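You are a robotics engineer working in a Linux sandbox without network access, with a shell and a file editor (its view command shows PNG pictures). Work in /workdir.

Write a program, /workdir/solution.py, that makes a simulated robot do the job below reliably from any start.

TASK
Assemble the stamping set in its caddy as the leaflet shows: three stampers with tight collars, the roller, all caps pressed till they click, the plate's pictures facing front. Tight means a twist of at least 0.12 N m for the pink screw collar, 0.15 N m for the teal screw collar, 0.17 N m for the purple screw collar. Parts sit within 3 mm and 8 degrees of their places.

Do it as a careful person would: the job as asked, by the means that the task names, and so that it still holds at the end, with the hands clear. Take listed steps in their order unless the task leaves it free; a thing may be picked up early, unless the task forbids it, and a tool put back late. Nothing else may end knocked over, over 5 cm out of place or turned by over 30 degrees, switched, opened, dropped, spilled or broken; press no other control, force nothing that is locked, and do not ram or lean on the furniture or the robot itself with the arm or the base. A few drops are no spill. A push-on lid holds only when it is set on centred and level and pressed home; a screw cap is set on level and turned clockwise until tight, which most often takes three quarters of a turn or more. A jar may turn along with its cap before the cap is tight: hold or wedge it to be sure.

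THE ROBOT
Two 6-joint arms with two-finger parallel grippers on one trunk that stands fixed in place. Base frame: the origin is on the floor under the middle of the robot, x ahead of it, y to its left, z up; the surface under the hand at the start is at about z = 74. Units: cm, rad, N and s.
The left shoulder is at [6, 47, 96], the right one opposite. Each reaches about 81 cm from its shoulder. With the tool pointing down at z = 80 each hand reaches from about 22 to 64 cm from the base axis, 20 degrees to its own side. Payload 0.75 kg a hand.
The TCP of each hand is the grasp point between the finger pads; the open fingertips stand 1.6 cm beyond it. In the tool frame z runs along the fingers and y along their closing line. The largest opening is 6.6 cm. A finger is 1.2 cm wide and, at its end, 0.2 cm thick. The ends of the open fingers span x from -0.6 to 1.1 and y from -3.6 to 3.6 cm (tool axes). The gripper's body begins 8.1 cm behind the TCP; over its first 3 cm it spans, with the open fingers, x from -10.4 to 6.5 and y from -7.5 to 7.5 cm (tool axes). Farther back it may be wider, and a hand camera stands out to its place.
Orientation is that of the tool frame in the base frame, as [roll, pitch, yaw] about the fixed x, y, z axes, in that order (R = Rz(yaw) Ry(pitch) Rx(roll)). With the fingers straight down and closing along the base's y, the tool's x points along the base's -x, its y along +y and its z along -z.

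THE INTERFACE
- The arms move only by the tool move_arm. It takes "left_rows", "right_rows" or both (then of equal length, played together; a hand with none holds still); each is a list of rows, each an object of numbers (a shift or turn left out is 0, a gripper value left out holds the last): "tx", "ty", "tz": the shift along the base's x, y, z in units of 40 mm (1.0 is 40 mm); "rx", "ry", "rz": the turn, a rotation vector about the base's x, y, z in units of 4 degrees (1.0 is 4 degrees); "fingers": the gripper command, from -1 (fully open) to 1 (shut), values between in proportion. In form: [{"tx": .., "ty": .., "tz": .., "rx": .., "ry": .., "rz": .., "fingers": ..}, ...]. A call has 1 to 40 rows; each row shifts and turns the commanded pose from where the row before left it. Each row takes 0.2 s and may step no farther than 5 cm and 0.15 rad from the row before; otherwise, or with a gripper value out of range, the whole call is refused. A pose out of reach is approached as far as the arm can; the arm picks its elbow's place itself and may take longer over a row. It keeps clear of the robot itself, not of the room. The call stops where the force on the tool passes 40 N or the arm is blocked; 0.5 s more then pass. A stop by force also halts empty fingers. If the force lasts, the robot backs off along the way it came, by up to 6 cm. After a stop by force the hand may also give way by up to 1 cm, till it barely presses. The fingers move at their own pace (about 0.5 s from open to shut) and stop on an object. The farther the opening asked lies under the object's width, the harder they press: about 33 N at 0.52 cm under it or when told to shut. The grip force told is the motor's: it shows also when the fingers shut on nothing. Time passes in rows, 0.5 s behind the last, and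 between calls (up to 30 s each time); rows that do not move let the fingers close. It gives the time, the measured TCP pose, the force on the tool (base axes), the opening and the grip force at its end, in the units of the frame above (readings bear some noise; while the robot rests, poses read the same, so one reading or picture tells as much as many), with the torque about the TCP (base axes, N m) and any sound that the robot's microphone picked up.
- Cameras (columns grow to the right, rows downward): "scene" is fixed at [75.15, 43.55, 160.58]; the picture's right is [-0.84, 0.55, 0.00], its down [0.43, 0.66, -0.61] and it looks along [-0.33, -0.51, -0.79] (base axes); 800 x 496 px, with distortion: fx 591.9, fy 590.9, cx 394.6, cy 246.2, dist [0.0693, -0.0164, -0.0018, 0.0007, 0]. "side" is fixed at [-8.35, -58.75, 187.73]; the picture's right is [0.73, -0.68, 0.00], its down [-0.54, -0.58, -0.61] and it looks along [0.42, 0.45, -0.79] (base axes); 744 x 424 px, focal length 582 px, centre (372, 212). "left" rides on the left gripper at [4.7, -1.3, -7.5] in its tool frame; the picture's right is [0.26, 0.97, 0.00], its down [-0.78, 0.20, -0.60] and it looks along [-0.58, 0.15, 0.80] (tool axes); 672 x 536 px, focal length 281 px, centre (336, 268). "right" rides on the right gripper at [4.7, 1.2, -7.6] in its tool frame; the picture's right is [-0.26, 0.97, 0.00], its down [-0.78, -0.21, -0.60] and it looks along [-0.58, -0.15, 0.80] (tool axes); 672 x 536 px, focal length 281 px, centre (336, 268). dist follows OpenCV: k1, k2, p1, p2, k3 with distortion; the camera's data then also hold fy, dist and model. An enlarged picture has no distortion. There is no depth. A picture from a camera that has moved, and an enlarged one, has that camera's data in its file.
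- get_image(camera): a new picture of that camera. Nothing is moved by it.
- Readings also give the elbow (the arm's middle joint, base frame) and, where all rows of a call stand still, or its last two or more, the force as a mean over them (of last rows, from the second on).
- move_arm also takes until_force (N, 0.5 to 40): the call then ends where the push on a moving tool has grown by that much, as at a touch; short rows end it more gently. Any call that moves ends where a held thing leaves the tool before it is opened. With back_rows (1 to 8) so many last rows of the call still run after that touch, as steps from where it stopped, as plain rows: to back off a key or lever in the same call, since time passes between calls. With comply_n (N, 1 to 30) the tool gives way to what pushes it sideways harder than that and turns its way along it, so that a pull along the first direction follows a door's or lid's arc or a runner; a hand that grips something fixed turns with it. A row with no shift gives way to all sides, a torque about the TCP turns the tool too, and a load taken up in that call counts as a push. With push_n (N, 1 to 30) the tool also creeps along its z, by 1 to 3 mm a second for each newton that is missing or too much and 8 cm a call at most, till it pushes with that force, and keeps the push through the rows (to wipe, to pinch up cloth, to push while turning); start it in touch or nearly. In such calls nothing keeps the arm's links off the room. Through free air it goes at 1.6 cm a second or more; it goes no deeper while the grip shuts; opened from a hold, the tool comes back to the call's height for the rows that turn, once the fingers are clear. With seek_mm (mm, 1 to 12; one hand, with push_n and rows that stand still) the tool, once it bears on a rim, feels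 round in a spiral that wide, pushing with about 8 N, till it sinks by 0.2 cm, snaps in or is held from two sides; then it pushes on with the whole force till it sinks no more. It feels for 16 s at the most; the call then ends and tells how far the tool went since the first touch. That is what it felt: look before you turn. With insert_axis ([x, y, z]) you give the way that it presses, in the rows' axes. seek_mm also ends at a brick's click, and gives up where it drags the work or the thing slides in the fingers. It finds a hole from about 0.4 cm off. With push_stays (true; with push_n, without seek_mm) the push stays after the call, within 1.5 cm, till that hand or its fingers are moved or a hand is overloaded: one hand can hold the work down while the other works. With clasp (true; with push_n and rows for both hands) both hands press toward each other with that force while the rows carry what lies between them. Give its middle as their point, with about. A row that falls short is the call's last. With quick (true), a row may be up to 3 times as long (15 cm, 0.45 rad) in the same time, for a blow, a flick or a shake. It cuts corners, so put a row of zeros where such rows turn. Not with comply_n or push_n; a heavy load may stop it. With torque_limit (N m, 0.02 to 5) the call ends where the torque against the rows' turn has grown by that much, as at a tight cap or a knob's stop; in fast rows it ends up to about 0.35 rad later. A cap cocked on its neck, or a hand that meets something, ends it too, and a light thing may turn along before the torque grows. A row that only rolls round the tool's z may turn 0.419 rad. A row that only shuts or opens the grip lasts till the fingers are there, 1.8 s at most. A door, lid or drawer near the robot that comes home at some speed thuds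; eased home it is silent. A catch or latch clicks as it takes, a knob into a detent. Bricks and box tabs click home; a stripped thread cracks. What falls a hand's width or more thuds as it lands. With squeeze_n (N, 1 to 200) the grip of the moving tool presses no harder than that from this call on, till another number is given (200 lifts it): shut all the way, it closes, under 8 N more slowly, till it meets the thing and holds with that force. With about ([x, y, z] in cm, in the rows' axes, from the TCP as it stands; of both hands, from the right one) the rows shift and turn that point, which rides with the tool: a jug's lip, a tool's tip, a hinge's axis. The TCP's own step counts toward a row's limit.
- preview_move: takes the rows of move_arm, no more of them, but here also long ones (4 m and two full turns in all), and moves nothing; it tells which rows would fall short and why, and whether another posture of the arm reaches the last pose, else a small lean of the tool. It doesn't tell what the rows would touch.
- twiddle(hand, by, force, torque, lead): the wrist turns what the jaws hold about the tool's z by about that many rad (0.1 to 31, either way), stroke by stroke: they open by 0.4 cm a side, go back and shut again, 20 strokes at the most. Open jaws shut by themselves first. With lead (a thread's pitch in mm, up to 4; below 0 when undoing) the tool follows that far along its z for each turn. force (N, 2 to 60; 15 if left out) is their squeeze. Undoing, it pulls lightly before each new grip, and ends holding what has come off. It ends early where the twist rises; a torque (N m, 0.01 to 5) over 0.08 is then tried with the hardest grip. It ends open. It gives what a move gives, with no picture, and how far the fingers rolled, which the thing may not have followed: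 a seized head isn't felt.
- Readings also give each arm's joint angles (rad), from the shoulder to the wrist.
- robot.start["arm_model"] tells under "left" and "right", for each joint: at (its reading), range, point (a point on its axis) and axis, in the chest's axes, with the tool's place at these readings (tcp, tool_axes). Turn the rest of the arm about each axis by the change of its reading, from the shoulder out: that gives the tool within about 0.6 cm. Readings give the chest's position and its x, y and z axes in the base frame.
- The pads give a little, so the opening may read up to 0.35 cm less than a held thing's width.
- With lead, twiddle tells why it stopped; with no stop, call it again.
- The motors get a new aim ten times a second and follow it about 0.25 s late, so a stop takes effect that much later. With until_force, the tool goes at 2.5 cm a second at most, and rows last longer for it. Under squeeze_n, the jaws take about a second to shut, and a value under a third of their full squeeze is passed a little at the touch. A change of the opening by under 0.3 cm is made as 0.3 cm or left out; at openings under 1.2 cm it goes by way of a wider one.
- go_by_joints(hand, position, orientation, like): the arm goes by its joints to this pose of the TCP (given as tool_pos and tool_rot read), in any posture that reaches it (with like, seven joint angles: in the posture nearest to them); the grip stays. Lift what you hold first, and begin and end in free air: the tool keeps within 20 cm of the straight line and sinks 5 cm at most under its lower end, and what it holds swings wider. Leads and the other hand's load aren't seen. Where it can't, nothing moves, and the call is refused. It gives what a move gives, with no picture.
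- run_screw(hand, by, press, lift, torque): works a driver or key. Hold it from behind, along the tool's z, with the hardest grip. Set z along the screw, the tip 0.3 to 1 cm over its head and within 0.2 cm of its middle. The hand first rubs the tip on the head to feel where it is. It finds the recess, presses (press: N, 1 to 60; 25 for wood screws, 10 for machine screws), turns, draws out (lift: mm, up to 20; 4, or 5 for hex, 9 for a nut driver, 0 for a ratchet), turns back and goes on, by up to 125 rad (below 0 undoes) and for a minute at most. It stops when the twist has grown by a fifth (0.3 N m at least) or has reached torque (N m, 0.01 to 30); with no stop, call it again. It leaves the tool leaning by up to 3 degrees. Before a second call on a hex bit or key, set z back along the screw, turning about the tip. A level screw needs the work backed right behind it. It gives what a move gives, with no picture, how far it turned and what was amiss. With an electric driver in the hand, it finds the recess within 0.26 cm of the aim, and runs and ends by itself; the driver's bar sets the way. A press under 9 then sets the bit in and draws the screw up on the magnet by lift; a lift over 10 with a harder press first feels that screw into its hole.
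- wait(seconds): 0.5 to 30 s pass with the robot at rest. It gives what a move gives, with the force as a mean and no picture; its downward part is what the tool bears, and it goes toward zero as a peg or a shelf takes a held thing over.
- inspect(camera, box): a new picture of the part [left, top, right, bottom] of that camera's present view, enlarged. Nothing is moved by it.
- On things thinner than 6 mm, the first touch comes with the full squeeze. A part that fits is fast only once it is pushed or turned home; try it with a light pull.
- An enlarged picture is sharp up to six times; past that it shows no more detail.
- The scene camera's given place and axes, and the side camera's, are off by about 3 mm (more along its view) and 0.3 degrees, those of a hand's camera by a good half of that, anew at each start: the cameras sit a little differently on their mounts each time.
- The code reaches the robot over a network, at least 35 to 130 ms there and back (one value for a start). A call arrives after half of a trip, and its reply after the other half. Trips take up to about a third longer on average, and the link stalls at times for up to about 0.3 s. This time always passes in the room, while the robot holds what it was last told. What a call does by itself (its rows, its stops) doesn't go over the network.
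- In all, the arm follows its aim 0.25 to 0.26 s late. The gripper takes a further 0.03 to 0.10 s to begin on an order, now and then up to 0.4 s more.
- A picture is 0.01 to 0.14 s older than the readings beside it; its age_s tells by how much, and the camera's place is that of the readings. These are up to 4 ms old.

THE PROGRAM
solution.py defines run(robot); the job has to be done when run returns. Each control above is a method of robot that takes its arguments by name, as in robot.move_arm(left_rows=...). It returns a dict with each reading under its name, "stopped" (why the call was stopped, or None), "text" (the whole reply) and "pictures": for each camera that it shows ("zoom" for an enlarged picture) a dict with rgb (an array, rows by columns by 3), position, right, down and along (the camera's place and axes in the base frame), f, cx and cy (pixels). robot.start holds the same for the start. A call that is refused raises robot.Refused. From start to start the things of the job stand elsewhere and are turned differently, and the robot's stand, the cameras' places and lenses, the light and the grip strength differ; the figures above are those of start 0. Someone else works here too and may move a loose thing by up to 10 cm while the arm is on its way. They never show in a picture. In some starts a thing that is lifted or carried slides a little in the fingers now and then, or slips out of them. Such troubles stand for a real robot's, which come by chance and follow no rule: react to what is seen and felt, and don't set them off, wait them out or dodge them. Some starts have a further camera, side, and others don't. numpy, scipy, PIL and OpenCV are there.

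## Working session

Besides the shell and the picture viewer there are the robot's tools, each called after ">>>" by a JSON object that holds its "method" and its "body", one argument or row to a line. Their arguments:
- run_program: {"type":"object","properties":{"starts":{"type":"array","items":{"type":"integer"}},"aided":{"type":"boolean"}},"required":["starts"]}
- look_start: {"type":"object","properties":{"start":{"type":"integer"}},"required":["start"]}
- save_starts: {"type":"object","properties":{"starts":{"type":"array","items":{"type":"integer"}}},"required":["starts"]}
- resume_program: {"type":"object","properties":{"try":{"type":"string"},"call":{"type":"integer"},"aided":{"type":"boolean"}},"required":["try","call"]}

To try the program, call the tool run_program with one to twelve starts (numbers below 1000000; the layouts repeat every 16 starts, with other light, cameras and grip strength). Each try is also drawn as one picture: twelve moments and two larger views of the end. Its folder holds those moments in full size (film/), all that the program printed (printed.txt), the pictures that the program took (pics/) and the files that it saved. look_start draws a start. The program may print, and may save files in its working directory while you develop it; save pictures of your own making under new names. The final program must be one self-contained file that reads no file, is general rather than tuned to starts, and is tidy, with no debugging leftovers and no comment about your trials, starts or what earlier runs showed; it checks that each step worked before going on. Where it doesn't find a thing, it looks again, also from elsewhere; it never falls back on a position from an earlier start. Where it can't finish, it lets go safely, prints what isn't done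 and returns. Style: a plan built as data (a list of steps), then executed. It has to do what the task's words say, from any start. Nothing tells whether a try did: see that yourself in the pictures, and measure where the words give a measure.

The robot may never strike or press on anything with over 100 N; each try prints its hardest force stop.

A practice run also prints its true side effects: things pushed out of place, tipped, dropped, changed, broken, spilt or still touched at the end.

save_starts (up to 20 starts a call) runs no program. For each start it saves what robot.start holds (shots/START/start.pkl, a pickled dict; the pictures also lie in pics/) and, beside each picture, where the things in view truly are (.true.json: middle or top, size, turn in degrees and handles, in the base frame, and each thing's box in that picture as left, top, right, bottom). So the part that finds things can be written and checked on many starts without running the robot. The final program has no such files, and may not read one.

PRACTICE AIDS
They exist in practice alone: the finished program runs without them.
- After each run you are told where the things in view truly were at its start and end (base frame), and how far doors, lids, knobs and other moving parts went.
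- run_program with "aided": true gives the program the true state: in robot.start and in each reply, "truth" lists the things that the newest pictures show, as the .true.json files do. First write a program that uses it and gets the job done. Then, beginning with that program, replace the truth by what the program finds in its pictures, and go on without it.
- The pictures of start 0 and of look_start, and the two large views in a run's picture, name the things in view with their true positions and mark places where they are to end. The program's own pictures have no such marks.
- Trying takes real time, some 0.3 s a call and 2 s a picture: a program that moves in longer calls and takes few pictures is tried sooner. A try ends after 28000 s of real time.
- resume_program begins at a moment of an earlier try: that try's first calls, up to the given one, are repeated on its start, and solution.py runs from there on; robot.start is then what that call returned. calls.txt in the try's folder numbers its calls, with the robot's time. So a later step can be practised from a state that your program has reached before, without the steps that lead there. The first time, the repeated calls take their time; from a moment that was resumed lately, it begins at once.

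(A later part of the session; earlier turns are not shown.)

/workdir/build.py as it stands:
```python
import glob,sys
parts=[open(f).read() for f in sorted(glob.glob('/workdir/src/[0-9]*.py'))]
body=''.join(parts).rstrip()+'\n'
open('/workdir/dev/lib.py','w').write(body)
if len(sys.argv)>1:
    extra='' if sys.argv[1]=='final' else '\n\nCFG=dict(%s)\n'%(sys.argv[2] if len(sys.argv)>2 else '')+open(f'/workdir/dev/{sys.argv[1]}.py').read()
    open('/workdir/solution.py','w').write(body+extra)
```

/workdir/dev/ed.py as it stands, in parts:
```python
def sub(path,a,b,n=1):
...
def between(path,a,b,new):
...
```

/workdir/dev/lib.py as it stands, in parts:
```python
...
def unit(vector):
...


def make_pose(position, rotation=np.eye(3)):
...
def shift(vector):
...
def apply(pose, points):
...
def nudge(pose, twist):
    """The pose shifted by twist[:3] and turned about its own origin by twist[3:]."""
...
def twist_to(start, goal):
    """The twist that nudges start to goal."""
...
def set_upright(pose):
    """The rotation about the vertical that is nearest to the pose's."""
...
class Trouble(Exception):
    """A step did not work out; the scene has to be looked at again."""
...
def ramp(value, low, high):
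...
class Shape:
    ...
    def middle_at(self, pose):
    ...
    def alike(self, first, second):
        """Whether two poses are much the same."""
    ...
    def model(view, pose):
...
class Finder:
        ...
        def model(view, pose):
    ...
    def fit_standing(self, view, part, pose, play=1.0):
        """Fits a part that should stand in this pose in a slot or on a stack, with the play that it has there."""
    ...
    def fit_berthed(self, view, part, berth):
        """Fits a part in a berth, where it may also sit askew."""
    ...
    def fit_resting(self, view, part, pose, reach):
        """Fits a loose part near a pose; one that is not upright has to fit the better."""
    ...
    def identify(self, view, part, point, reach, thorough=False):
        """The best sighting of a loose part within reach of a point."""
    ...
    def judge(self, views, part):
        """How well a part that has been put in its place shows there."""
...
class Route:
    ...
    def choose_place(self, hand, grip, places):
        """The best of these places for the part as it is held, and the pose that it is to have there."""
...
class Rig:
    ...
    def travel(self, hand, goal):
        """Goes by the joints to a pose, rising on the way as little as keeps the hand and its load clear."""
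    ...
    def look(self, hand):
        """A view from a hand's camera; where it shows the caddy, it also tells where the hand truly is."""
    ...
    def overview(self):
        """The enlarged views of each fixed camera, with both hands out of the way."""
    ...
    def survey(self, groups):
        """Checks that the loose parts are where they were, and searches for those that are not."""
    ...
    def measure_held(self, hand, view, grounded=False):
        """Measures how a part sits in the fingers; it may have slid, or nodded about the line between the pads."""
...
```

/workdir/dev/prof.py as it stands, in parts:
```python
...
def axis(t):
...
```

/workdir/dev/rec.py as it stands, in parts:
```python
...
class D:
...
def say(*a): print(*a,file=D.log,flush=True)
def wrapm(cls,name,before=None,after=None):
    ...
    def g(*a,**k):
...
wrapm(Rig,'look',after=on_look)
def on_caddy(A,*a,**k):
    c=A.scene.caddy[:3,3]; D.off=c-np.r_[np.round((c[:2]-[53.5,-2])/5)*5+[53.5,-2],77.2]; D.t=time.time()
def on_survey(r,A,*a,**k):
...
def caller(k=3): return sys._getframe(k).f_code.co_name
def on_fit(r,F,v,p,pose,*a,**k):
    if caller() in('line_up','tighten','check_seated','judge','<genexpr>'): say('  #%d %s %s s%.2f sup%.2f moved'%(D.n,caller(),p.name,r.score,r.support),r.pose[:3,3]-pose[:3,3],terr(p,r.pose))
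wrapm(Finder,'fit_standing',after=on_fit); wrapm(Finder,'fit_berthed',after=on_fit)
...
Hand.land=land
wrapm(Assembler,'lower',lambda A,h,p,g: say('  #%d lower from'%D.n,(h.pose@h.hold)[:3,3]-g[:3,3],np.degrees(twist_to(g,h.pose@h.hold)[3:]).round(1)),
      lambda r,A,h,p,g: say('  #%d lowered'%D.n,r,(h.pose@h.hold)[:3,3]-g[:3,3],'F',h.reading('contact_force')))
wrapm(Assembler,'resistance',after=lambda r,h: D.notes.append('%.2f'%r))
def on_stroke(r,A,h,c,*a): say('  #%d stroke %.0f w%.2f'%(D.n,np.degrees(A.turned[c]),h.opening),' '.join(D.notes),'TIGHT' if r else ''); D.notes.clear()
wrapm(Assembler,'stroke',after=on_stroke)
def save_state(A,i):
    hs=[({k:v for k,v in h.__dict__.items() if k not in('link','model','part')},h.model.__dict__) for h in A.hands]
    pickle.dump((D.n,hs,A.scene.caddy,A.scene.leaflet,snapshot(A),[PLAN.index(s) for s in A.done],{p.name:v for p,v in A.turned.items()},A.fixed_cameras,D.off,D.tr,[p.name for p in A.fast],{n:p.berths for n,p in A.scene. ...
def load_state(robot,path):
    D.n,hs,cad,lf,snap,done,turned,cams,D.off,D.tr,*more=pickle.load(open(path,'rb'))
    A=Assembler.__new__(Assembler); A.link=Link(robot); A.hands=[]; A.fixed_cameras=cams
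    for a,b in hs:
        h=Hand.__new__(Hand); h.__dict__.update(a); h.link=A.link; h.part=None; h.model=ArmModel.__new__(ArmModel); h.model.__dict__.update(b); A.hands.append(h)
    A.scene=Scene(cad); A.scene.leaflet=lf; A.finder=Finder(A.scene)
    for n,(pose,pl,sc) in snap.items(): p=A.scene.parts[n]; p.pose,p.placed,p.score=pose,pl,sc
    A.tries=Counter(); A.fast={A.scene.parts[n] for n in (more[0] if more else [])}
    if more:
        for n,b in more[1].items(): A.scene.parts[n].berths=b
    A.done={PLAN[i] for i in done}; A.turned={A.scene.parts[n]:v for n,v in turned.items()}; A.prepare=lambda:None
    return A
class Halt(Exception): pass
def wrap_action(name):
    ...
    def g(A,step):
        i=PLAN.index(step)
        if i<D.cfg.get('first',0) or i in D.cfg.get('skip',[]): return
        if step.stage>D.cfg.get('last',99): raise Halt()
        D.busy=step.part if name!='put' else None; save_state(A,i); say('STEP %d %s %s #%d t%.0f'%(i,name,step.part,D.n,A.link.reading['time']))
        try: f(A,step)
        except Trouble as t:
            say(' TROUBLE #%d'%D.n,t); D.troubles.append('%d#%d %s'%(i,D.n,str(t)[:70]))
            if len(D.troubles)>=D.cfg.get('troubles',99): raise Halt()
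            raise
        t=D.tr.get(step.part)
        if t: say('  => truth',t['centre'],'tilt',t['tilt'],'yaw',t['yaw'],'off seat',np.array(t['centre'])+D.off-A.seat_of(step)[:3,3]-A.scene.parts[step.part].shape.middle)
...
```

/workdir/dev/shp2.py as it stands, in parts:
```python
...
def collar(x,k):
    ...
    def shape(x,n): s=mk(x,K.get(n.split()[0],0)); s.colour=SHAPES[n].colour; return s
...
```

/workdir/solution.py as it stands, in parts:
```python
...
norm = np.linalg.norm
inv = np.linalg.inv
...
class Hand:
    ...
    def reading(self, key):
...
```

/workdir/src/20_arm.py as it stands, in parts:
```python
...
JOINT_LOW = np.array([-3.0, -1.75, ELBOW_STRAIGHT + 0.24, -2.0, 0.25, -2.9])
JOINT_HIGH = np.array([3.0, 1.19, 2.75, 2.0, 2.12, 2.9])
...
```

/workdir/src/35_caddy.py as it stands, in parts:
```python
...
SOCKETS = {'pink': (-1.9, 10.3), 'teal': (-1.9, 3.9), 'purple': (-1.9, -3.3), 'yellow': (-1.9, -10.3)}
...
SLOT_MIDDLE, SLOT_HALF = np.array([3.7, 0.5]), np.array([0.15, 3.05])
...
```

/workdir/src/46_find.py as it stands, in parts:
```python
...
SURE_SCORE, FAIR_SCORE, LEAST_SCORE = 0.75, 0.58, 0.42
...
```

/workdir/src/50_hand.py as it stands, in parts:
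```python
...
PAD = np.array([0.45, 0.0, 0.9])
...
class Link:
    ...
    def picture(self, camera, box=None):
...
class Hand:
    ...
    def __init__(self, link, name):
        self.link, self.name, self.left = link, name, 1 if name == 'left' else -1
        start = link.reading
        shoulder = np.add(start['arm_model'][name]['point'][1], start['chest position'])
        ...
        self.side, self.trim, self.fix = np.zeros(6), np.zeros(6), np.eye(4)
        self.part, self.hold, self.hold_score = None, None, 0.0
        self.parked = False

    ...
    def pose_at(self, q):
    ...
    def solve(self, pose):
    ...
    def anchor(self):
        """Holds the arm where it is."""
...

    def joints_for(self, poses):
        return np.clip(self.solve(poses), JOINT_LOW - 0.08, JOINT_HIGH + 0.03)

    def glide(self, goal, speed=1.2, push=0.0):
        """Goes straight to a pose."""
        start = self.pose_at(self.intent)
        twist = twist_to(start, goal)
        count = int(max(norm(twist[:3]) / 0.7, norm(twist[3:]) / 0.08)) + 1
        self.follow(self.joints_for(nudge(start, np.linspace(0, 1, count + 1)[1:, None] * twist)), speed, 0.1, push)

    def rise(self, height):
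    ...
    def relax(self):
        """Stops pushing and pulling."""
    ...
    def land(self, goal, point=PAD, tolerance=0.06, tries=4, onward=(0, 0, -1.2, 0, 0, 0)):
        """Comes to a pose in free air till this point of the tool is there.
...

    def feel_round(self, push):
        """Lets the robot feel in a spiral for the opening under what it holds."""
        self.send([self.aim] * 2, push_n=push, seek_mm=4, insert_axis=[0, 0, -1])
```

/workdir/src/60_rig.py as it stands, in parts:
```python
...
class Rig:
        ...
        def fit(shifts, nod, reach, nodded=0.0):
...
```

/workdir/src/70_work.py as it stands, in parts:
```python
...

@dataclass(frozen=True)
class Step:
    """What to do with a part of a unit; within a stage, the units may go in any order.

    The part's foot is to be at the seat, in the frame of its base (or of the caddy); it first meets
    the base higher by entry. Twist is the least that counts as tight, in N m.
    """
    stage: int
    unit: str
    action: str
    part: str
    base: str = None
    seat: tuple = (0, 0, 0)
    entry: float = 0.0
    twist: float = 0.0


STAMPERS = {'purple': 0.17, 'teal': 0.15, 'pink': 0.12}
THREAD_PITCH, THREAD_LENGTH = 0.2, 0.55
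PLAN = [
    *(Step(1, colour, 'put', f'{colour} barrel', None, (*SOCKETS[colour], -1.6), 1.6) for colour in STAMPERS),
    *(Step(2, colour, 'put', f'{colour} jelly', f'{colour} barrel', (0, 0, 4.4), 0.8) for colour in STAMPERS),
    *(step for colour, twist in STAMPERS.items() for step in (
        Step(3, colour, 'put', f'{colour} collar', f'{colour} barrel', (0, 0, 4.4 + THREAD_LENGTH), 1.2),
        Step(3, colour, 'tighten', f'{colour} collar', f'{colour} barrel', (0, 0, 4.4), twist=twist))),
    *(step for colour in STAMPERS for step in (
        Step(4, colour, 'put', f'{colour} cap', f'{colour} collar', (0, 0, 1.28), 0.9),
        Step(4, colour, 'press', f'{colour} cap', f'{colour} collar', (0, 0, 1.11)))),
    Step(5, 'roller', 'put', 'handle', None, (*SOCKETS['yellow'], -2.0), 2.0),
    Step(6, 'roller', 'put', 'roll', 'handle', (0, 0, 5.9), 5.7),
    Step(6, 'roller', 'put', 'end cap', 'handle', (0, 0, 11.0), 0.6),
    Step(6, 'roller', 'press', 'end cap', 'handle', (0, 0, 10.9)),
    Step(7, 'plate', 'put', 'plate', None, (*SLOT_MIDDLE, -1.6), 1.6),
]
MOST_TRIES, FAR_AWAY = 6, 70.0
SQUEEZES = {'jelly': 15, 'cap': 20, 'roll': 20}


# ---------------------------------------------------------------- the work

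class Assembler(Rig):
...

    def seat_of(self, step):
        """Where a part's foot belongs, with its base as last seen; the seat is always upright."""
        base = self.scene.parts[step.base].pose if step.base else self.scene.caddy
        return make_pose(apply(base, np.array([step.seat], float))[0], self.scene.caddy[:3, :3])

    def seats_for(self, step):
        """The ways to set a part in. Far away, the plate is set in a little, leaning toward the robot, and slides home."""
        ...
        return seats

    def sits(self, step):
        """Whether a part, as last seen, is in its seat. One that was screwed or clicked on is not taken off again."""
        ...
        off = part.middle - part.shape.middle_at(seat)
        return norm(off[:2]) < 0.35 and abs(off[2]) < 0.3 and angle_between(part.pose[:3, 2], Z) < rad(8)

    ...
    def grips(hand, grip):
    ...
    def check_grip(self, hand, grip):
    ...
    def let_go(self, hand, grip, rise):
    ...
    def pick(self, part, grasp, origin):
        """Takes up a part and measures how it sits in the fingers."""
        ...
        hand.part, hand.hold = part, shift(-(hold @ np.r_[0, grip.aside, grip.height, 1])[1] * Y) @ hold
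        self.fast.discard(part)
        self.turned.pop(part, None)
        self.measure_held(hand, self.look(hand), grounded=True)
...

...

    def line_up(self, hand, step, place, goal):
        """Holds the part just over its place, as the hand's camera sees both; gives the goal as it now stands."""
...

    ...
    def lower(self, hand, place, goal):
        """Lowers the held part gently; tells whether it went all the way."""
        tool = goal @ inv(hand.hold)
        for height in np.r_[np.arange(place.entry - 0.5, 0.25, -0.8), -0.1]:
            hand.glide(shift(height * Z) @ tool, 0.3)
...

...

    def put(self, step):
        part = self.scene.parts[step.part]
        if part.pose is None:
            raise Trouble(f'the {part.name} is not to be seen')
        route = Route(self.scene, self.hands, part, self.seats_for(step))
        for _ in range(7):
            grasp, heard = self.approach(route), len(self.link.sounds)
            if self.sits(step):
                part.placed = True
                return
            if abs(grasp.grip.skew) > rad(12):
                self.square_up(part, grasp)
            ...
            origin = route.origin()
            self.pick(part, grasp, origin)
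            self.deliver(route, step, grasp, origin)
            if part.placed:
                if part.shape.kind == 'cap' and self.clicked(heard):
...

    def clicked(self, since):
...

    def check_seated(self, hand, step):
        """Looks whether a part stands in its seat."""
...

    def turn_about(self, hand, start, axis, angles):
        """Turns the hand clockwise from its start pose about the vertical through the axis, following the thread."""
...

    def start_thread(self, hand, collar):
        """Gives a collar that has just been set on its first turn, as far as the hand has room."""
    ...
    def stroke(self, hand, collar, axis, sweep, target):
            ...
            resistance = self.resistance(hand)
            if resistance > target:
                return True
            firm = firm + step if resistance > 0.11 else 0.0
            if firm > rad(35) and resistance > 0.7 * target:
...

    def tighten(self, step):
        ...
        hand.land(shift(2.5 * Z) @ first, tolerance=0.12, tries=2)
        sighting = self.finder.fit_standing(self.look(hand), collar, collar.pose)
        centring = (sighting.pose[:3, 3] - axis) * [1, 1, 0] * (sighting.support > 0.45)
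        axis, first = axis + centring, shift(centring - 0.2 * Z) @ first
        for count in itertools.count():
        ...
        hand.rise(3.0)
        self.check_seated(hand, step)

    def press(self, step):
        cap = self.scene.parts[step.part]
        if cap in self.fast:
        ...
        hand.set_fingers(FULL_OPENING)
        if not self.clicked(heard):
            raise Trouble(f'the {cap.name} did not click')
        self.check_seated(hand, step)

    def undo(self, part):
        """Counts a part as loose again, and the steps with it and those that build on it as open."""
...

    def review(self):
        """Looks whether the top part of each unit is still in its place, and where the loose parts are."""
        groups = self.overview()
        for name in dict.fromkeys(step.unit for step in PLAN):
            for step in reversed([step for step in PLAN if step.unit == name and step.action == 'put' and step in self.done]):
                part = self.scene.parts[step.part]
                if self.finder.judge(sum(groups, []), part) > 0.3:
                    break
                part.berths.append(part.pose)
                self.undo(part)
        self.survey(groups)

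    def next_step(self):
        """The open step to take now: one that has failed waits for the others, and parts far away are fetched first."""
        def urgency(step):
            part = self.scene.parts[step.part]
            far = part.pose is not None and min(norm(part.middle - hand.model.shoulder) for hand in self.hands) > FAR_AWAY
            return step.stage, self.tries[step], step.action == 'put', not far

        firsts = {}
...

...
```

```bash
cd /workdir/runs; for s in 32 35 36 37 39 40 41 42 43 46; do awk -v s=$s '/^STEP/{step=$0} /held s/{h=$0} /lower from/{f=$0} /lowered False/{ if (step ~ /barrel|handle|jelly|plate/ && !(step in seen)) {seen[step]=1; print s, step; print h; print f; print $0; n=3; next}} n>0{print; n--}' 024_start$s/log.txt; done | cut -c1-150 | sed 's/  */ /g' | head -90
```

```text
32 STEP 1 put teal barrel #61 t70
 #95 held s0.67 sup0.68 w3.24 foot [3.2 0.06 3.79] err [ 0.06 -0.02 0.11] tilt 0/2 dyaw -2
 #95 lower from [-0.02 -0.01 2.01] [ 0.1 -0.2 -0.3]
 #98 lowered False [ 0.6 -0.18 1.4 ] F [-6.5 7.6 12.9]
 #99 held s0.66 sup0.57 w3.24 foot [3.53 0.1 3.35] err [-0.06 0.04 0.21] tilt 5/6 dyaw -2
 #102 held s0.63 sup0.62 w3.24 foot [3.51 0.12 3.37] err [-0.11 0.03 0.14] tilt 0/2 dyaw -2
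 #111 held s0.68 sup0.66 w3.24 foot [3.5 0.12 3.39] err [-0.1 0. 0.16] tilt 0/1 dyaw -1
32 STEP 18 put handle #1347 t2032
 #1379 held s0.82 sup0.84 w1.48 foot [ 3.32 -0.01 7.58] err [ 0.15 -0.01 -0.04] tilt 0/1
 #1379 lower from [0. 0.02 2.46] [0.2 0.1 0. ]
 #1382 lowered False [0.2 0.16 1.47] F [ 0.7 2.1 13. ]
 #1383 held s0.88 sup0.89 w1.48 foot [ 3.48 -0.15 7.51] err [ 0.2 0.03 -0.01] tilt 1/1
 #1386 held s0.81 sup0.86 w1.48 foot [ 3.47 -0.01 7.53] err [0.22 0.01 0.01] tilt 1/1
 #1393 held s0.85 sup0.90 w1.48 foot [3.47 0. 7.54] err [ 0.17 0.06 -0. ] tilt 0/1
35 STEP 4 put teal jelly #209 t285
 #243 held s0.66 sup0.88 w2.58 foot [ 0.8 -0. 2.16] err [-0.03 -0.01 0.16] tilt 0/0
 #243 lower from [ 0.02 -0.05 1.4 ] [0.1 0.2 0.1]
 #247 lowered False [0.04 0.12 0.34] F [ 2.5 4.9 13.9]
 #248 held s0.81 sup0.96 w2.58 foot [ 0.8 -0.01 2.15] err [ 0.05 -0.06 0.1 ] tilt 0/1
 #251 held s0.56 sup0.77 w2.58 foot [ 0.82 -0. 2.15] err [-0. -0.07 0.18] tilt 0/1
 #251 line_up teal barrel s0.76 sup0.86 moved [0. 0.01 0.01] err [-0.01 -0.11 0.01] tilt 2/0 dyaw 0
36 STEP 22 put plate #1231 t1843
 #1265 held s0.92 sup0.92 w0.12 foot [1.81 0.2 6.34] err [-0.06 -0.01 0.12] tilt 9/9
 #1265 lower from [-0.04 -0.04 1.06] [-0.4 -0.1 -0.1]
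 #1267 lowered False [0.72 0.1 0.47] F [0.5 1.7 8.3]
 #1268 held s0.92 sup0.92 w0.12 foot [1.61 0.12 6.33] err [ 0.11 -0.04 0.1 ] tilt 9/8
 #1271 held s0.92 sup0.92 w0.12 foot [1.59 0.14 6.33] err [ 0.1 0.01 -0.07] tilt 10/10
 #1280 held s0.93 sup0.93 w0.12 foot [1.55 0.13 6.32] err [ 0.04 -0.05 0.15] tilt 9/9
39 STEP 0 put purple barrel #55 t64
 #133 held s0.56 sup0.48 w4.07 foot [ 3.98 -0.08 3.51] err [-0.01 -0.01 0.19] tilt 0/0 dyaw -1
 #133 lower from [-0.02 -0.02 1.99] [-0.3 0.1 0.3]
 #136 lowered False [ 0.3 -0.57 1.47] F [ 1.6 -1.8 11.3]
 #137 held s0.63 sup0.58 w4.07 foot [4.09 0.03 3.53] err [ 0.24 -0.28 0.07] tilt 2/5 dyaw 0
 #140 held s0.55 sup0.48 w4.07 foot [4.08 0.01 3.55] err [ 0.23 -0.32 0.06] tilt 0/3 dyaw 1
 #145 held s0.54 sup0.43 w4.07 foot [4.09 0.01 3.53] err [ 0.22 -0.24 0.07] tilt 0/3 dyaw 0
39 STEP 4 put teal jelly #313 t508
 #358 held s0.70 sup0.80 w2.24 foot [ 1.58 -0.14 2.18] err [-0.04 0.01 0.23] tilt 0/2
 #358 lower from [-0.04 -0. 1.17] [0.1 0.3 0. ]
 #362 lowered False [ 0.09 -0.2 0.58] F [-3.4 4.9 11.5]
 #363 held s0.41 sup0.40 w2.24 foot [ 1.57 -0.17 2.18] err [-0.12 -0. 0.12] tilt 1/12
 #366 held s0.59 sup0.65 w2.24 foot [ 1.4 -0.07 2.94] err [ 0.38 -0.39 -0.37] tilt 0/11
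 #366 line_up teal barrel s0.50 sup0.27 moved [-0. -0. 0.01] err [-0.05 0.08 -0.08] tilt 2/6 dyaw -0
40 STEP 0 put purple barrel #61 t67
 #97 held s0.68 sup0.62 w4.03 foot [3.1 0.02 4.04] err [ 0.03 -0.07 0.2 ] tilt 0/1 dyaw 0
 #97 lower from [0.02 0.03 2.1 ] [-0.2 -0.2 0. ]
 #100 lowered False [ 0.3 -0.39 1.36] F [ 2.2 -3.2 13.5]
 #101 held s0.70 sup0.62 w4.03 foot [3.2 0.03 4.02] err [ 0.1 -0.17 0.12] tilt 0/2 dyaw -0
 #104 held s0.72 sup0.71 w4.03 foot [3.24 0.03 3.95] err [ 0.07 -0.07 0.17] tilt 1/2 dyaw 1
 #111 held s0.72 sup0.71 w4.03 foot [3.25 0.04 3.93] err [-0.01 -0.09 0.12] tilt 0/1 dyaw 0
40 STEP 18 put handle #1691 t2426
 #1732 held s0.74 sup0.79 w1.46 foot [ 3.24 -0.04 7.84] err [0.14 0.14 0.01] tilt 0/0
 #1732 lower from [0.01 0.04 2.41] [-0.1 -0.1 -0.2]
 #1735 lowered False [0.26 0.03 1.45] F [-5. -4.2 7. ]
 #1736 held s0.74 sup0.75 w1.46 foot [3.18 0.16 7.86] err [0.17 0.16 0.46] tilt 1/2
 #1739 held s0.74 sup0.80 w1.46 foot [ 3.26 -0.03 7.84] err [ 0.16 0.15 -0.06] tilt 1/1
 #1744 held s0.75 sup0.79 w1.46 foot [ 3.28 -0.03 7.83] err [ 0.13 0.19 -0.02] tilt 0/1
40 STEP 22 put plate #1838 t2648
 #1895 held s0.93 sup0.93 w0.09 foot [ 2.09 -0.15 5.49] err [ 0.22 0.22 -0.21] tilt 1/1
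 #1903 lower from [-2.25 -1.82 0.82] [-3.8 4.6 -0.2]
 #1907 lowered False [-1.82 0.69 0.4 ] F [ 5.8 5.1 24.3]
 #1908 held s0.78 sup0.78 w0.12 foot [ 3.1 -0.13 3.44] err [ 0.32 0.25 -0.06] tilt 18/23
 #1911 held s0.93 sup0.93 w0.09 foot [ 3.59 -0.09 3.28] err [ 0.25 0.19 -0.16] tilt 10/9
 #1920 held s0.70 sup0.70 w0.09 foot [ 3.61 -0.06 3.28] err [ 0.3 0.22 -0.09] tilt 0/0
41 STEP 4 put teal jelly #237 t355
 #269 held s0.88 sup0.97 w2.20 foot [ 0.99 -0.01 2.57] err [-0.05 -0.02 0.12] tilt 1/0
 #269 lower from [-0.05 0.02 1.25] [0.5 0.2 0.1]
 #271 lowered False [ 0.32 -0.32 0.8 ] F [ 7.7 -9.2 10.3]
 #272 held s0.86 sup0.97 w2.20 foot [ 0.99 -0.01 2.56] err [ 0.01 -0.02 0.2 ] tilt 1/2
 #275 held s0.71 sup0.87 w2.20 foot [1. 0. 2.56] err [-0.03 -0.01 0.17] tilt 1/2
 #275 line_up teal barrel s0.62 sup0.49 moved [ 0.02 -0.02 0.01] err [ 0.04 -0.06 -0.07] tilt 3/4 dyaw 0
41 STEP 5 put pink jelly #317 t496
 #351 held s0.76 sup0.91 w1.82 foot [0.64 0.01 2.3 ] err [-0.06 0.01 0.2 ] tilt 0/1
 #351 lower from [-0.05 0.02 1.14] [-0.2 0.2 -0.1]
 #354 lowered False [ 0.17 -0.12 0.42] F [ 2.2 -3. 13.3]
 #355 held s0.71 sup0.89 w1.82 foot [ 0.63 -0. 2.31] err [-0.05 0.06 0.1 ] tilt 0/2
 #358 held s0.83 sup0.84 w1.82 foot [ 0.66 -0.01 2.31] err [-0.08 -0.01 0.15] tilt 1/2
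 #358 line_up pink barrel s0.82 sup0.96 moved [-0.02 0. 0. ] err [0. 0.1 0.02] tilt 1/0 dyaw 1
41 STEP 22 put plate #1423 t2244
 #1464 held s0.92 sup0.92 w0.11 foot [4.17 0.12 4.66] err [-0.15 -0.04 0.21] tilt 1/2
 #1464 lower from [ 0.07 -0.06 2.01] [-0.3 -0.4 -0.3]
 #1467 lowered False [0.23 0.09 1.19] F [ 5.5 2.5 18.3]
 #1468 look right: not registered
 #1468 held s0.89 sup0.89 w0.11 foot [4.25 0.13 4.52] err [-0.07 -0.07 0.25] tilt 1/2
 #1471 held s0.92 sup0.92 w0.11 foot [4.19 0.14 4.61] err [-0.11 -0.04 0.2 ] tilt 1/2
42 STEP 2 put pink barrel #180 t278
 #219 held s0.73 sup0.74 w2.44 foot [1.85 0.03 4.83] err [ 0.26 -0.01 -0.07] tilt 0/2 dyaw -6
 #219 lower from [-0.06 -0.02 2.03] [ 0. -0.1 0.6]
 #222 lowered False [ 0.56 -0.12 0.97] F [ 3.3 -3.3 12.5]
 #223 held s0.77 sup0.74 w2.44 foot [2.26 0.03 4.63] err [ 0.19 -0.06 -0.04] tilt 6/4 dyaw -5
 #226 held s0.64 sup0.74 w2.44 foot [1.98 0.05 4.82] err [ 0.42 -0. -0.1 ] tilt 4/6 dyaw -5
```

```bash
cd /workdir/runs; for s in 32 35 36 37 39 40 41 42 43 46; do grep -B1 TIGHT 024_start$s/log.txt | grep -v '^--' | sed "s/^ */$s /" | awk '{n=NF; printf "%s %s %s: ",$1,$2,$4; for(i=(n>17?n-11:6);i<=n;i++) printf "%s ",$i; printf ($NF=="TIGHT"?"\n":" || ")}' | sed 's/0\././g'; done
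```

```text
32 #535 1005: -.02 .12 .11 .02 -.06 -.06 -.02 .08 .02  || 32 #556 1095: -.04 .03 -.02 .02 .08 .25 .29 .30 .21 .39 .41 TIGHT 
32 #730 1045: .01 .02 -.04 .01 .02 .07 -.02 .05  || 32 #757 1126: .22 .22 .28 .33 .29 .26 .25 .18 .13 .00 .36 TIGHT 
35 #1011 teal: [51.8, -3.0, 81.2] 0 -> [51.9, -3.0, 81.7] 0  || 35 #1021 1098: .05 .04 .10 .18 .22 .21 .26 .31 .27 .39 TIGHT 
35 #1222 1060: -.04 -.03 -.02 -.04 -.01 .00 -.04 -.01 -.01 -.03  || 35 #1241 1141: -.04 -.01 -.05 -.05 -.04 -.02 -.01 -.01 .14 .25 .37 TIGHT 
36 #497 1005: -.03 .08 .05 -.08 -.05 -.07 -.09  || 36 #520 1101: -.03 -.06 .01 .12 .14 .17 .18 .23 .30 .34 .44 TIGHT 
36 #695 1045: -.03 .02 .01 -.00 -.01 .01 .06 .04  || 36 #713 1105: -.02 -.01 -.02 -.01 .20 .08 .18 .24 .30 .34 .45 TIGHT 
36 #894 1075: .03 -.01 -.06 .01 -.01 -.00 .01 .05 .04 .02 .05  || 36 #913 1147: -.01 .11 .10 .01 .05 .08 .20 .22 .05 .22 .31 TIGHT 
37 #509 1005: -.03 .04 .01 .01 -.00 .04 .05  || 37 #531 1098: -.01 .03 .03 .11 .22 .24 .25 .30 .30 .35 .66 TIGHT 
37 #684 1005: -.04 .01 .03 .03 .03 .05 .08  || 37 #706 1098: .00 .03 .07 .08 .16 .20 .28 .34 .34 .30 .53 TIGHT 
39 #666 1005: .04 .01 -.00 .04 -.02 -.01 -.00  || 39 #689 1101: -.01 -.05 .08 .16 .24 .27 .28 .28 .26 .37 .43 TIGHT 
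39 #962 1140: .15 .14 .13 .08 .07 .25 .26 .18 .19 .13 .05 .03  || 39 #973 1157: .19 .27 .26 .29 TIGHT 
40 #493 1005: .04 .06 .03 -.01 -.02 .09 .04  || 40 #514 1091: .04 .02 .02 .07 .15 .25 .22 .25 .30 .29 .45 TIGHT 
40 #700 1110: -.01 -.00 .00 .00 .01 .04 .01 .02 .02 .05 .02 .09  || 40 #719 1164: .03 .07 .13 .18 .22 .23 .27 .28 .23 .33 .56 TIGHT 
40 #893 1105: .02 -.04 -.01 -.02 -.03 -.01 -.00 -.00 .00 -.03 .05 .17  || 40 #901 1113: .30 TIGHT 
41 #678 1005: .09 -.02 .04 -.00 .01 .01 .09  || 41 #697 1089: .03 .05 .06 .06 .01 .02 .11 .17 .25 .33 .41 TIGHT 
41 #883 1110: .11 .12 .18 .21 .22 .24 .28 .25 .31 .17 .05 .35  || 41 #893 1128: .03 .32 .46 TIGHT 
41 #1088 1110: -.02 -.01 -.01 .01 -.00 .03 .02 .04 .13 .12 .17 .18  || 41 #1098 1128: .10 .25 .40 TIGHT 
42 #590 1005: -.00 -.01 .05 -.02 -.01 -.00 .01  || 42 #615 1107: .10 .16 .20 .18 .13 .30 .25 .28 .28 .30 .40 TIGHT 
42 #850 1005: .04 -.02 .08 .03 .01 .08 .06  || 42 #871 1109: -.02 .01 .01 -.01 .03 .03 .01 .03 .12 .22 .34 TIGHT 
42 #1036 1005: .01 .01 .08 .04 .03 .02 .02  || 42 #1060 1104: .01 .05 .13 .12 .20 .21 .21 .25 .27 .26 .38 TIGHT 
43 #627 1110: .16 .03 -.06 .00 -.02 -.02 -.05 -.07 -.07 -.06 -.06 -.07  || 43 #646 1160: .08 .18 .12 .14 .18 .18 .22 .25 .24 .35 .48 TIGHT 
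43 #808 1000: .05 .01 -.07 -.01 .01 -.03 .01  || 43 #831 1105: .01 -.03 .00 .03 .09 .19 .23 .22 .19 .33 .38 TIGHT 
43 #1049 1085: -.01 -.04 .02 -.02 -.01 -.01 .03 .02 -.01 .07 -.01 .04  || 43 #1059 1108: .00 .02 .31 TIGHT 
46 #475 1005: .13 .06 .06 .06 .01 .01 -.02 -.01  || 46 #499 1100: .01 .11 .14 .15 .21 .26 .37 .31 .28 .34 .67 TIGHT 
46 #652 1005: .08 .07 -.01 .02 .07 .01 .07  || 46 #674 1094: -.01 .01 .07 .16 .15 .24 .21 .25 .26 .33 .45 TIGHT 
46 #845 1110: -.03 -.01 -.07 -.01 -.05 .00 -.01 -.02 .11 .13 .17 .24  || 46 #853 1118: .30 TIGHT 
```

```bash
cd /workdir; cp -r src tmp/src_024b; cd dev; cat ed.py; cat > e1.py <<'E'
from ed import *
W='70_work.py'
between(W,'''@dataclass(frozen=True)
class Step:''','''# ---------------------------------------------------------------- the work''','''@dataclass(frozen=True)
class Step:
    """What to do with a part of a unit; within a stage, the units may go in any order.

    The part's foot is to be at the seat, in the caddy's frame; it first meets its base (or the caddy)
    higher by entry. Twist is the least that counts as tight, in N m.
    """
    stage: int
    unit: str
    action: str
    part: str
    base: str = None
    seat: tuple = (0, 0, 0)
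    entry: float = 0.0
    twist: float = 0.0


STAMPERS = {'purple': 0.17, 'teal': 0.15, 'pink': 0.12}
THREAD_PITCH, THREAD_LENGTH = 0.2, 0.55
PLAN = [
    *(Step(1, colour, 'put', f'{colour} barrel', None, (*SOCKETS[colour], -1.6), 1.6) for colour in STAMPERS),
    *(Step(2, colour, 'put', f'{colour} jelly', f'{colour} barrel', (*SOCKETS[colour], 2.8), 0.8) for colour in STAMPERS),
    *(step for colour, twist in STAMPERS.items() for step in (
        Step(3, colour, 'put', f'{colour} collar', f'{colour} barrel', (*SOCKETS[colour], 2.8 + THREAD_LENGTH), 1.2),
        Step(3, colour, 'tighten', f'{colour} collar', f'{colour} barrel', (*SOCKETS[colour], 2.8), twist=twist))),
    *(step for colour in STAMPERS for step in (
        Step(4, colour, 'put', f'{colour} cap', f'{colour} collar', (*SOCKETS[colour], 4.08), 0.9),
        Step(4, colour, 'press', f'{colour} cap', f'{colour} collar', (*SOCKETS[colour], 3.91)))),
    Step(5, 'roller', 'put', 'handle', None, (*SOCKETS['yellow'], -2.0), 2.0),
    Step(6, 'roller', 'put', 'roll', 'handle', (*SOCKETS['yellow'], 3.9), 5.7),
    Step(6, 'roller', 'put', 'end cap', 'handle', (*SOCKETS['yellow'], 9.0), 0.6),
    Step(6, 'roller', 'press', 'end cap', 'handle', (*SOCKETS['yellow'], 8.9)),
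    Step(7, 'plate', 'put', 'plate', None, (*SLOT_MIDDLE, -1.6), 1.6),
]
MOST_TRIES, FAR_AWAY = 6, 70.0
SQUEEZES = {'jelly': 15, 'cap': 20, 'roll': 20}
# The height over its seat from which a part that is let go settles by itself.
SETTLES_FROM = {'jelly': 0.5, 'collar': 0.33, 'roll': 1.0}
# Where to aim, try by try: beyond the seat as the hand's camera sees it, to its left, and a barrel's spin.
AIMS = ((0.05, 0, 0), (0.19, 0, 0.07), (-0.09, 0, -0.07), (0.05, 0.15, 0.14), (0.05, -0.15, -0.14), (0.32, 0, 0))


''')
between(W,'''    def seat_of(self, step):''','''    def seats_for''','''    def seat_of(self, step):
        return self.scene.caddy @ shift(step.seat)

''')
sub(W,"return norm(off[:2]) < 0.35 and abs","return norm(off[:2]) < 0.45 and abs")
sub(W,"        self.fast.discard(part)\n","        hand.bumped = False\n        self.fast.discard(part)\n")
between(W,'''    def line_up(self''','''    def put(self, step):''','''    def stray(self, view, part, height):
        """How far a placed part's axis is off at this height; where the caddy shows, small readings are noise."""
        sighting = self.finder.fit_standing(view, part, part.pose)
        on_axis = np.r_[part.pose[:2, 3], height]
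        off = (apply(sighting.pose @ inv(part.pose), on_axis[None])[0] - on_axis) * [1, 1, 0]
        return off * (sighting.support > 0.45) * (ramp(norm(off), 0.2, 0.45) if view.registered else 1.0)

    def line_up(self, hand, place, aim, base):
        """Holds the part just over its place, as the hand's camera sees both; gives the goal, or None if it is not reached."""
        for attempt in range(6):
            view = self.look(hand)
            self.measure_held(hand, view)
            goal = shift(self.stray(view, base, aim[2, 3])) @ aim if base else aim
            over = shift((place.entry + 0.4) * Z) @ goal
            error = twist_to(over, hand.part.pose)
            loosely = 1 + 0.3 * attempt if place.entry else 5
            if attempt and norm(error[:2]) < 0.06 * loosely and abs(error[2]) < 0.2 * loosely and norm(error[3:]) < 0.03 * loosely:
                return goal
            if attempt < 5:
                hand.land(over @ inv(hand.hold), hand.hold[:3, 3], tolerance=0.05 if place.entry else 0.3)
        return goal if norm(error[:2]) < 0.4 or not place.entry else None

    @staticmethod
    def height_over(hand, goal):
        return (hand.pose @ hand.hold)[2, 3] - goal[2, 3]

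    def lower(self, hand, goal, patience):
        """Lowers the held part in small steps till the hand lags, as it does when the part meets something."""
        tool, lags = goal @ inv(hand.hold), [0.0]
        height = hand.pose_at(hand.intent)[2, 3] - tool[2, 3]
        stride = 0.15 if hand.part.shape.height < 3 else 0.25
        lags = [self.height_over(hand, goal) - height]
        while height > -0.3 and lags[-1] - min(lags[-4:]) < patience * stride:
            height -= stride
            hand.glide(shift(height * Z) @ tool, 0.3)
            lags.append(self.height_over(hand, goal) - height)
        return self.height_over(hand, goal)

    def set_down(self, route, step, grasp, places):
        """Sets the held part in the best of these places, aiming a little differently each time that it is held up."""
        hand, part = grasp.hand, route.part
        for attempt, (beyond, left, spin) in enumerate(AIMS):
            self.check_grip(hand, grasp.grip)
            place, goal = route.choose_place(hand, grasp.grip, places)
            if place is None:
                place, goal = places[-1], grasp.tool @ hand.hold
            tool = goal @ inv(hand.hold)
            self.travel(hand, shift((place.entry + 2.0) * Z) @ tool)
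            ahead = unit((tool[:3, :3] @ (PAD - hand.model.mount[:3, 3])) * [1, 1, 0])
            aim = nudge(goal, np.r_[beyond * ahead + left * np.cross(Z, ahead), spin * Z * (part.shape.kind == 'barrel')])
            goal = self.line_up(hand, place, aim, self.scene.parts.get(step.base) if place.is_seat else None)
            if goal is not None:
                height = self.lower(hand, goal, 1.1 + 0.15 * attempt)
                if height < SETTLES_FROM.get(part.shape.kind, 0.3) or not place.entry:
                    return place
                hand.bumped = True
                hand.relax()
                hand.glide(shift((place.entry + 1.5 - height) * Z) @ hand.pose, 0.6)
            self.measure_held(hand, self.look(hand))
        raise Trouble(f'the {part.name} does not go in')

    def deliver(self, route, step, grasp, origin):
        """Sets the held part in its seat, or down for another grasp; if that fails, back where it came from."""
        hand, part = grasp.hand, route.part
        try:
            place = self.set_down(route, step, grasp, route.places + [origin])
        except Trouble:
            if self.grips(hand, grasp.grip):
                hand.rise(2.0)
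                self.set_down(route, step, grasp, [origin])
            raise
        part.pose, part.placed = hand.pose @ hand.hold, place.is_seat
        if place.is_seat and part.shape.kind == 'collar':
            self.start_thread(hand, part)
        self.let_go(hand, grasp.grip, route.rise(place, grasp.grip))

''')
sub(W,"        tool, lags = goal @ inv(hand.hold), [0.0]\n","        tool = goal @ inv(hand.hold)\n")
sub(W,"""        part = self.scene.parts[step.part]
        if part.pose is None:
            raise Trouble(f'the {part.name} is not to be seen')
        route""","""        part = self.scene.parts[step.part]
        if part.placed:
            return
        if part.pose is None:
            raise Trouble(f'the {part.name} is not to be seen')
        route""")
sub(W,"""            if self.sits(step):
                part.placed = True
                return
""","""            if self.sits(step):
                return self.count_as_placed(step)
""")
sub(W,"""            self.pick(part, grasp, origin)
""","""            self.pick(part, grasp, origin)
            part.berths.append(self.seat_of(step))
""")
between(W,'''    def check_seated(self''','''    def turn_about''','''    def count_as_placed(self, step):
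        part = self.scene.parts[step.part]
        part.pose, part.placed = make_pose(self.seat_of(step)[:3, 3], set_upright(part.pose)), True

    def check_seated(self, hand, step):
        """Looks whether a part stands in its seat."""
        part = self.scene.parts[step.part]
        self.count_as_placed(step)
        hand.glide(hand.pose_at(hand.intent) @ shift(-1.0 * Z))
        sighting = self.finder.fit_berthed(self.look(hand), part, part.pose)
        if max(sighting.score, sighting.support) < LEAST_SCORE:
            raise Trouble(f'the {part.name} does not show in its place')
        if sighting.support > 0.45:
            part.pose = sighting.pose
        if not self.sits(step):
            self.undo(part)
            raise Trouble(f'the {part.name} does not sit right')
        self.count_as_placed(step)

''')
sub(W,"""            if resistance > target:
                return True
""","""            if resistance > target + (0.0 if firm else 0.15):
                return True
""")
sub(W,"""        sighting = self.finder.fit_standing(self.look(hand), collar, collar.pose)
        centring = (sighting.pose[:3, 3] - axis) * [1, 1, 0] * (sighting.support > 0.45)
""","""        centring = self.stray(self.look(hand), collar, axis[2])
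""")
sub(W,"""        if not self.clicked(heard):
            raise Trouble(f'the {cap.name} did not click')
        self.check_seated(hand, step)
""","""        self.check_seated(hand, step)
        if cap not in self.fast:
            raise Trouble(f'the {cap.name} did not click')
""")
between(W,'''    def review(self):''','''    def next_step''','''    def review(self):
        """Finds the loose parts anew. A placed part that does not show counts as loose only if it is found elsewhere."""
        groups, missing = self.overview(), {}
        for name in dict.fromkeys(step.unit for step in PLAN):
            parts = [self.scene.parts[step.part] for step in PLAN if step.unit == name and step.action == 'put']
            for part in reversed([part for part in parts if part.placed]):
                if self.finder.judge(sum(groups, []), part) > 0.3:
                    break
                missing[part], part.placed = part.pose, False
                part.berths.append(part.pose)
        self.survey(groups)
        strays = [part for part, pose in missing.items() if part.score > FAIR_SCORE and not part.shape.alike(pose, part.pose)]
        for part, pose in missing.items():
            if part not in strays:
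                part.pose, part.placed = pose, True
        for part in strays:
            self.undo(part)

''')
sub('50_hand.py',"self.part, self.hold, self.hold_score = None, None, 0.0","self.part, self.hold, self.hold_score, self.bumped = None, None, 0.0, False")
between('50_hand.py','''    def joints_for(self''','''    def glide(''','''    def joints_for(self, poses):
        """Joint angles for poses; at a joint's limit the pads keep their place and the tool turns instead."""
        wanted = poses
        for _ in range(4):
            q = np.clip(self.solve(wanted), JOINT_LOW - 0.08, JOINT_HIGH + 0.03)
            reached = self.pose_at(q)
            wanted = shift((apply(poses, PAD[None]) - apply(reached, PAD[None]))[..., 0, :]) @ reached
        return q

''')
between('50_hand.py','''    def feel_round(self''','''\n\n\n''' if False else '''insert_axis=[0, 0, -1])\n''','')
E
sed -n 1,30p ed.py >/dev/null; tail -c 300 ../src/50_hand.py | cat -A | tail -8
```

```text
def sub(path,a,b,n=1):
    path='/workdir/src/'+path if not path.startswith('/') else path
    s=open(path).read(); assert a in s,(path,a); open(path,'w').write(s.replace(a,b,n))
def between(path,a,b,new):
    path='/workdir/src/'+path if not path.startswith('/') else path
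    s=open(path).read(); i=s.index(a); j=s.index(b,i) if b else len(s); open(path,'w').write(s[:i]+new+s[j:])
        self.trim = np.clip(self.trim + (self.q - target) * (0.7 if attempt else 1.0), -0.03, 0.03)$
$
    def feel_round(self, push):$
        """Lets the robot feel in a spiral for the opening under what it holds."""$
        self.send([self.aim] * 2, push_n=push, seek_mm=4, insert_axis=[0, 0, -1])$
$
$
```

```bash
cd /workdir/dev; python - <<'E'
s=open('e1.py').read()
i=s.index("between('50_hand.py','''    def feel_round")
s=s[:i]+r'''
between('50_hand.py',"\n    def feel_round(self",None,"\n\n")
sub('50_hand.py',"""            if stopped or 'seek_mm' in options:
                self.anchor()
            if stopped and 'seek_mm' not in options:
                raise Trouble(stopped)
""","""            if stopped:
                self.anchor()
                raise Trouble(stopped)
""")
sub(W,"part.berths.append(self.seat_of(step))","part.expect_at(self.seat_of(step))")
sub(W,"part.berths.append(part.pose)","part.expect_at(part.pose)")
sub('45_scene.py',"""        return self.shape.middle_at(self.pose)
""","""        return self.shape.middle_at(self.pose)

    def expect_at(self, pose):
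        self.berths = [berth for berth in self.berths if not self.shape.alike(berth, pose)] + [pose]
""")
sub('30_view.py',"self.pose, rgb = pose, picture['rgb']","self.pose, self.registered, rgb = pose, False, picture['rgb']")
sub('60_rig.py',"view.pose = self.scene.caddy @ inv(fit.pose) @ view.pose","view.pose, view.registered = self.scene.caddy @ inv(fit.pose) @ view.pose, True")
sub('60_rig.py',"""        sighting = self.finder.identify(view, part, was, 2.0, thorough=True)
        if sighting.score < FAIR_SCORE:""","""        sighting = self.finder.identify(view, part, was, 2.0, thorough=True)
        unchanged = self.finder.fit_resting(view, part, part.pose, 1.0)
        if unchanged.score + 0.3 * max(part.score - 0.5, 0) > sighting.score:
            sighting = unchanged
        if sighting.score < FAIR_SCORE:""")
between('60_rig.py',"        if grounded or sighting.score < hand.hold_score - 0.03:","        if sighting.score > 0.3:","""        if grounded or sighting.score < hand.hold_score - 0.03:
            free = grounded or hand.bumped and part.shape.kind != 'plate'
            slid = max((fit(tool[:3, :3] * [0.3, 0.1, 0.3], 0.12 if free else 0.05, 0.6, nod)
                        for nod in ((0.0, -0.25, 0.25) if free else (0.0,))), key=lambda s: s.score)
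            sighting = slid if slid.score > sighting.score + (0.05 if hand.bumped else 0.09) else sighting
""")
sub(W,"""            except Trouble as trouble:
                print(f'{step.action} the {step.part}: {trouble}')""","""            except SETBACKS as trouble:
                print(f'{step.action} the {step.part}: {trouble}')""")
sub(W,"""        except Trouble as trouble:
            print(trouble)""","""        except SETBACKS as trouble:
            print(trouble)""")
sub(W,"""    except Trouble as trouble:
        print(f'giving up""","""    except SETBACKS as trouble:
        print(f'giving up""")
sub('10_geometry.py',"""    \"\"\"A step did not work out; the scene has to be looked at again.\"\"\"
""","""    \"\"\"A step did not work out; the scene has to be looked at again.\"\"\"


# A picture that makes no sense may also upset the fitting.
SETBACKS = (Trouble, ValueError, ArithmeticError, LookupError, cv2.error)
""")
'''
open('e1.py','w').write(s)
E
python e1.py && cd .. && python build.py && python -c "import sys; sys.path.insert(0,'dev'); import lib" && tail -c 200 src/50_hand.py | cat -A | tail -4; grep -n "hold_score\|bumped" src/*.py
```

```text
            if attempt < tries - 1:$
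                self.trim = np.clip(self.trim + (self.q - target) * (0.7 if attempt else 1.0), -0.03, 0.03)$
$
$
src/50_hand.py:87:        self.part, self.hold, self.hold_score, self.bumped = None, None, 0.0, False
src/60_rig.py:210:        if grounded or sighting.score < hand.hold_score - 0.03:
src/60_rig.py:211:            free = grounded or hand.bumped and part.shape.kind != 'plate'
src/60_rig.py:214:            sighting = slid if slid.score > sighting.score + (0.05 if hand.bumped else 0.09) else sighting
src/60_rig.py:217:        hand.hold_score = max(sighting.score, 0.0 if grounded else hand.hold_score)
src/70_work.py:134:        hand.bumped = False
src/70_work.py:207:                hand.bumped = True
```

```bash
cd /workdir/dev; python - <<'E'
from ed import *
sub('60_rig.py',"""            free = grounded or hand.bumped and part.shape.kind != 'plate'
            slid = max((fit(tool[:3, :3] * [0.3, 0.1, 0.3], 0.12 if free else 0.05, 0.6, nod)
                        for nod in ((0.0, -0.25, 0.25) if free else (0.0,))), key=lambda s: s.score)
""","""            free = grounded or hand.bumped
            nods = (0.0, -0.25, 0.25) if free and part.shape.kind != 'plate' else (0.0,)
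            slid = max((fit(tool[:3, :3] * [0.3, 0.1, 0.3], 0.12 if free else 0.05, 0.6, nod) for nod in nods), key=lambda s: s.score)
""")
R='/workdir/dev/rec.py'
sub(R,"if caller() in('line_up','tighten',","if caller() in('stray','tighten',")
between(R,"wrapm(Assembler,'lower'","wrapm(Assembler,'resistance'","""def on_lower(A,h,g,p):
    D.notes.clear(); D.g=g; t=D.tr.get(h.part.name)
    say('  #%d lower from'%D.n,(h.pose@h.hold)[:3,3]-g[:3,3],np.degrees(twist_to(g,h.pose@h.hold)[3:]).round(1),'true',t and np.array(t['centre'])+D.off-h.part.shape.middle_at(g))
def lowered(r,A,h,g,p):
    say('  #%d lowered %.2f'%(D.n,r),(h.pose@h.hold)[:3,3]-g[:3,3],'F',h.reading('contact_force'),'lags',' '.join(D.notes[1:-1])); D.notes.clear()
wrapm(Assembler,'lower',on_lower,lowered)
wrapm(Assembler,'height_over',after=lambda r,h,g: D.notes.append('%.0f'%(100*(h.pose[2,3]-h.pose_at(h.intent)[2,3]))))
wrapm(Assembler,'line_up',after=lambda r,*a: r is None and say('  #%d NOT LINED UP'%D.n))
""")
sub(R,"wrapm(Assembler,'stroke',after=on_stroke)","wrapm(Assembler,'stroke',lambda *a:D.notes.clear(),on_stroke)")
sub(R,"{n:p.berths for n,p in A.scene.parts.items()}),open","{n:p.berths for n,p in A.scene.parts.items()},A.fixed_poses,A.scene.board),open")
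sub(R,"h.part=None; h.model=","h.part=None; h.hold_score=0; h.bumped=False; h.model=")
sub(R,"    A.done={PLAN[i]","    A.fixed_poses={}\n    if len(more)>2: A.fixed_poses,A.scene.board=more[2:4]\n    A.done={PLAN[i]")
sub(R,"        except Trouble as t:\n            say(' TROUBLE #%d'%D.n,t);","        except SETBACKS as t:\n            if not isinstance(t,Trouble): say(traceback.format_exc())\n            say(' TROUBLE #%d'%D.n,t);")
sub(R,"def on_caddy(","wrapm(Scene,'slide_caddy',lambda S,p: say('   #%d caddy slid'%D.n,twist_to(S.caddy,p)))\ndef on_caddy(")
sub(R,"c=A.scene.caddy[:3,3]; D.off","c=A.scene.board[:3,3]; D.off")
E
cd ..; python build.py rec "troubles=5"; python -m pyflakes solution.py 2>/dev/null | head; python -c "
import ast;ast.parse(open('/workdir/solution.py').read())"
```

```text
(no output)
```

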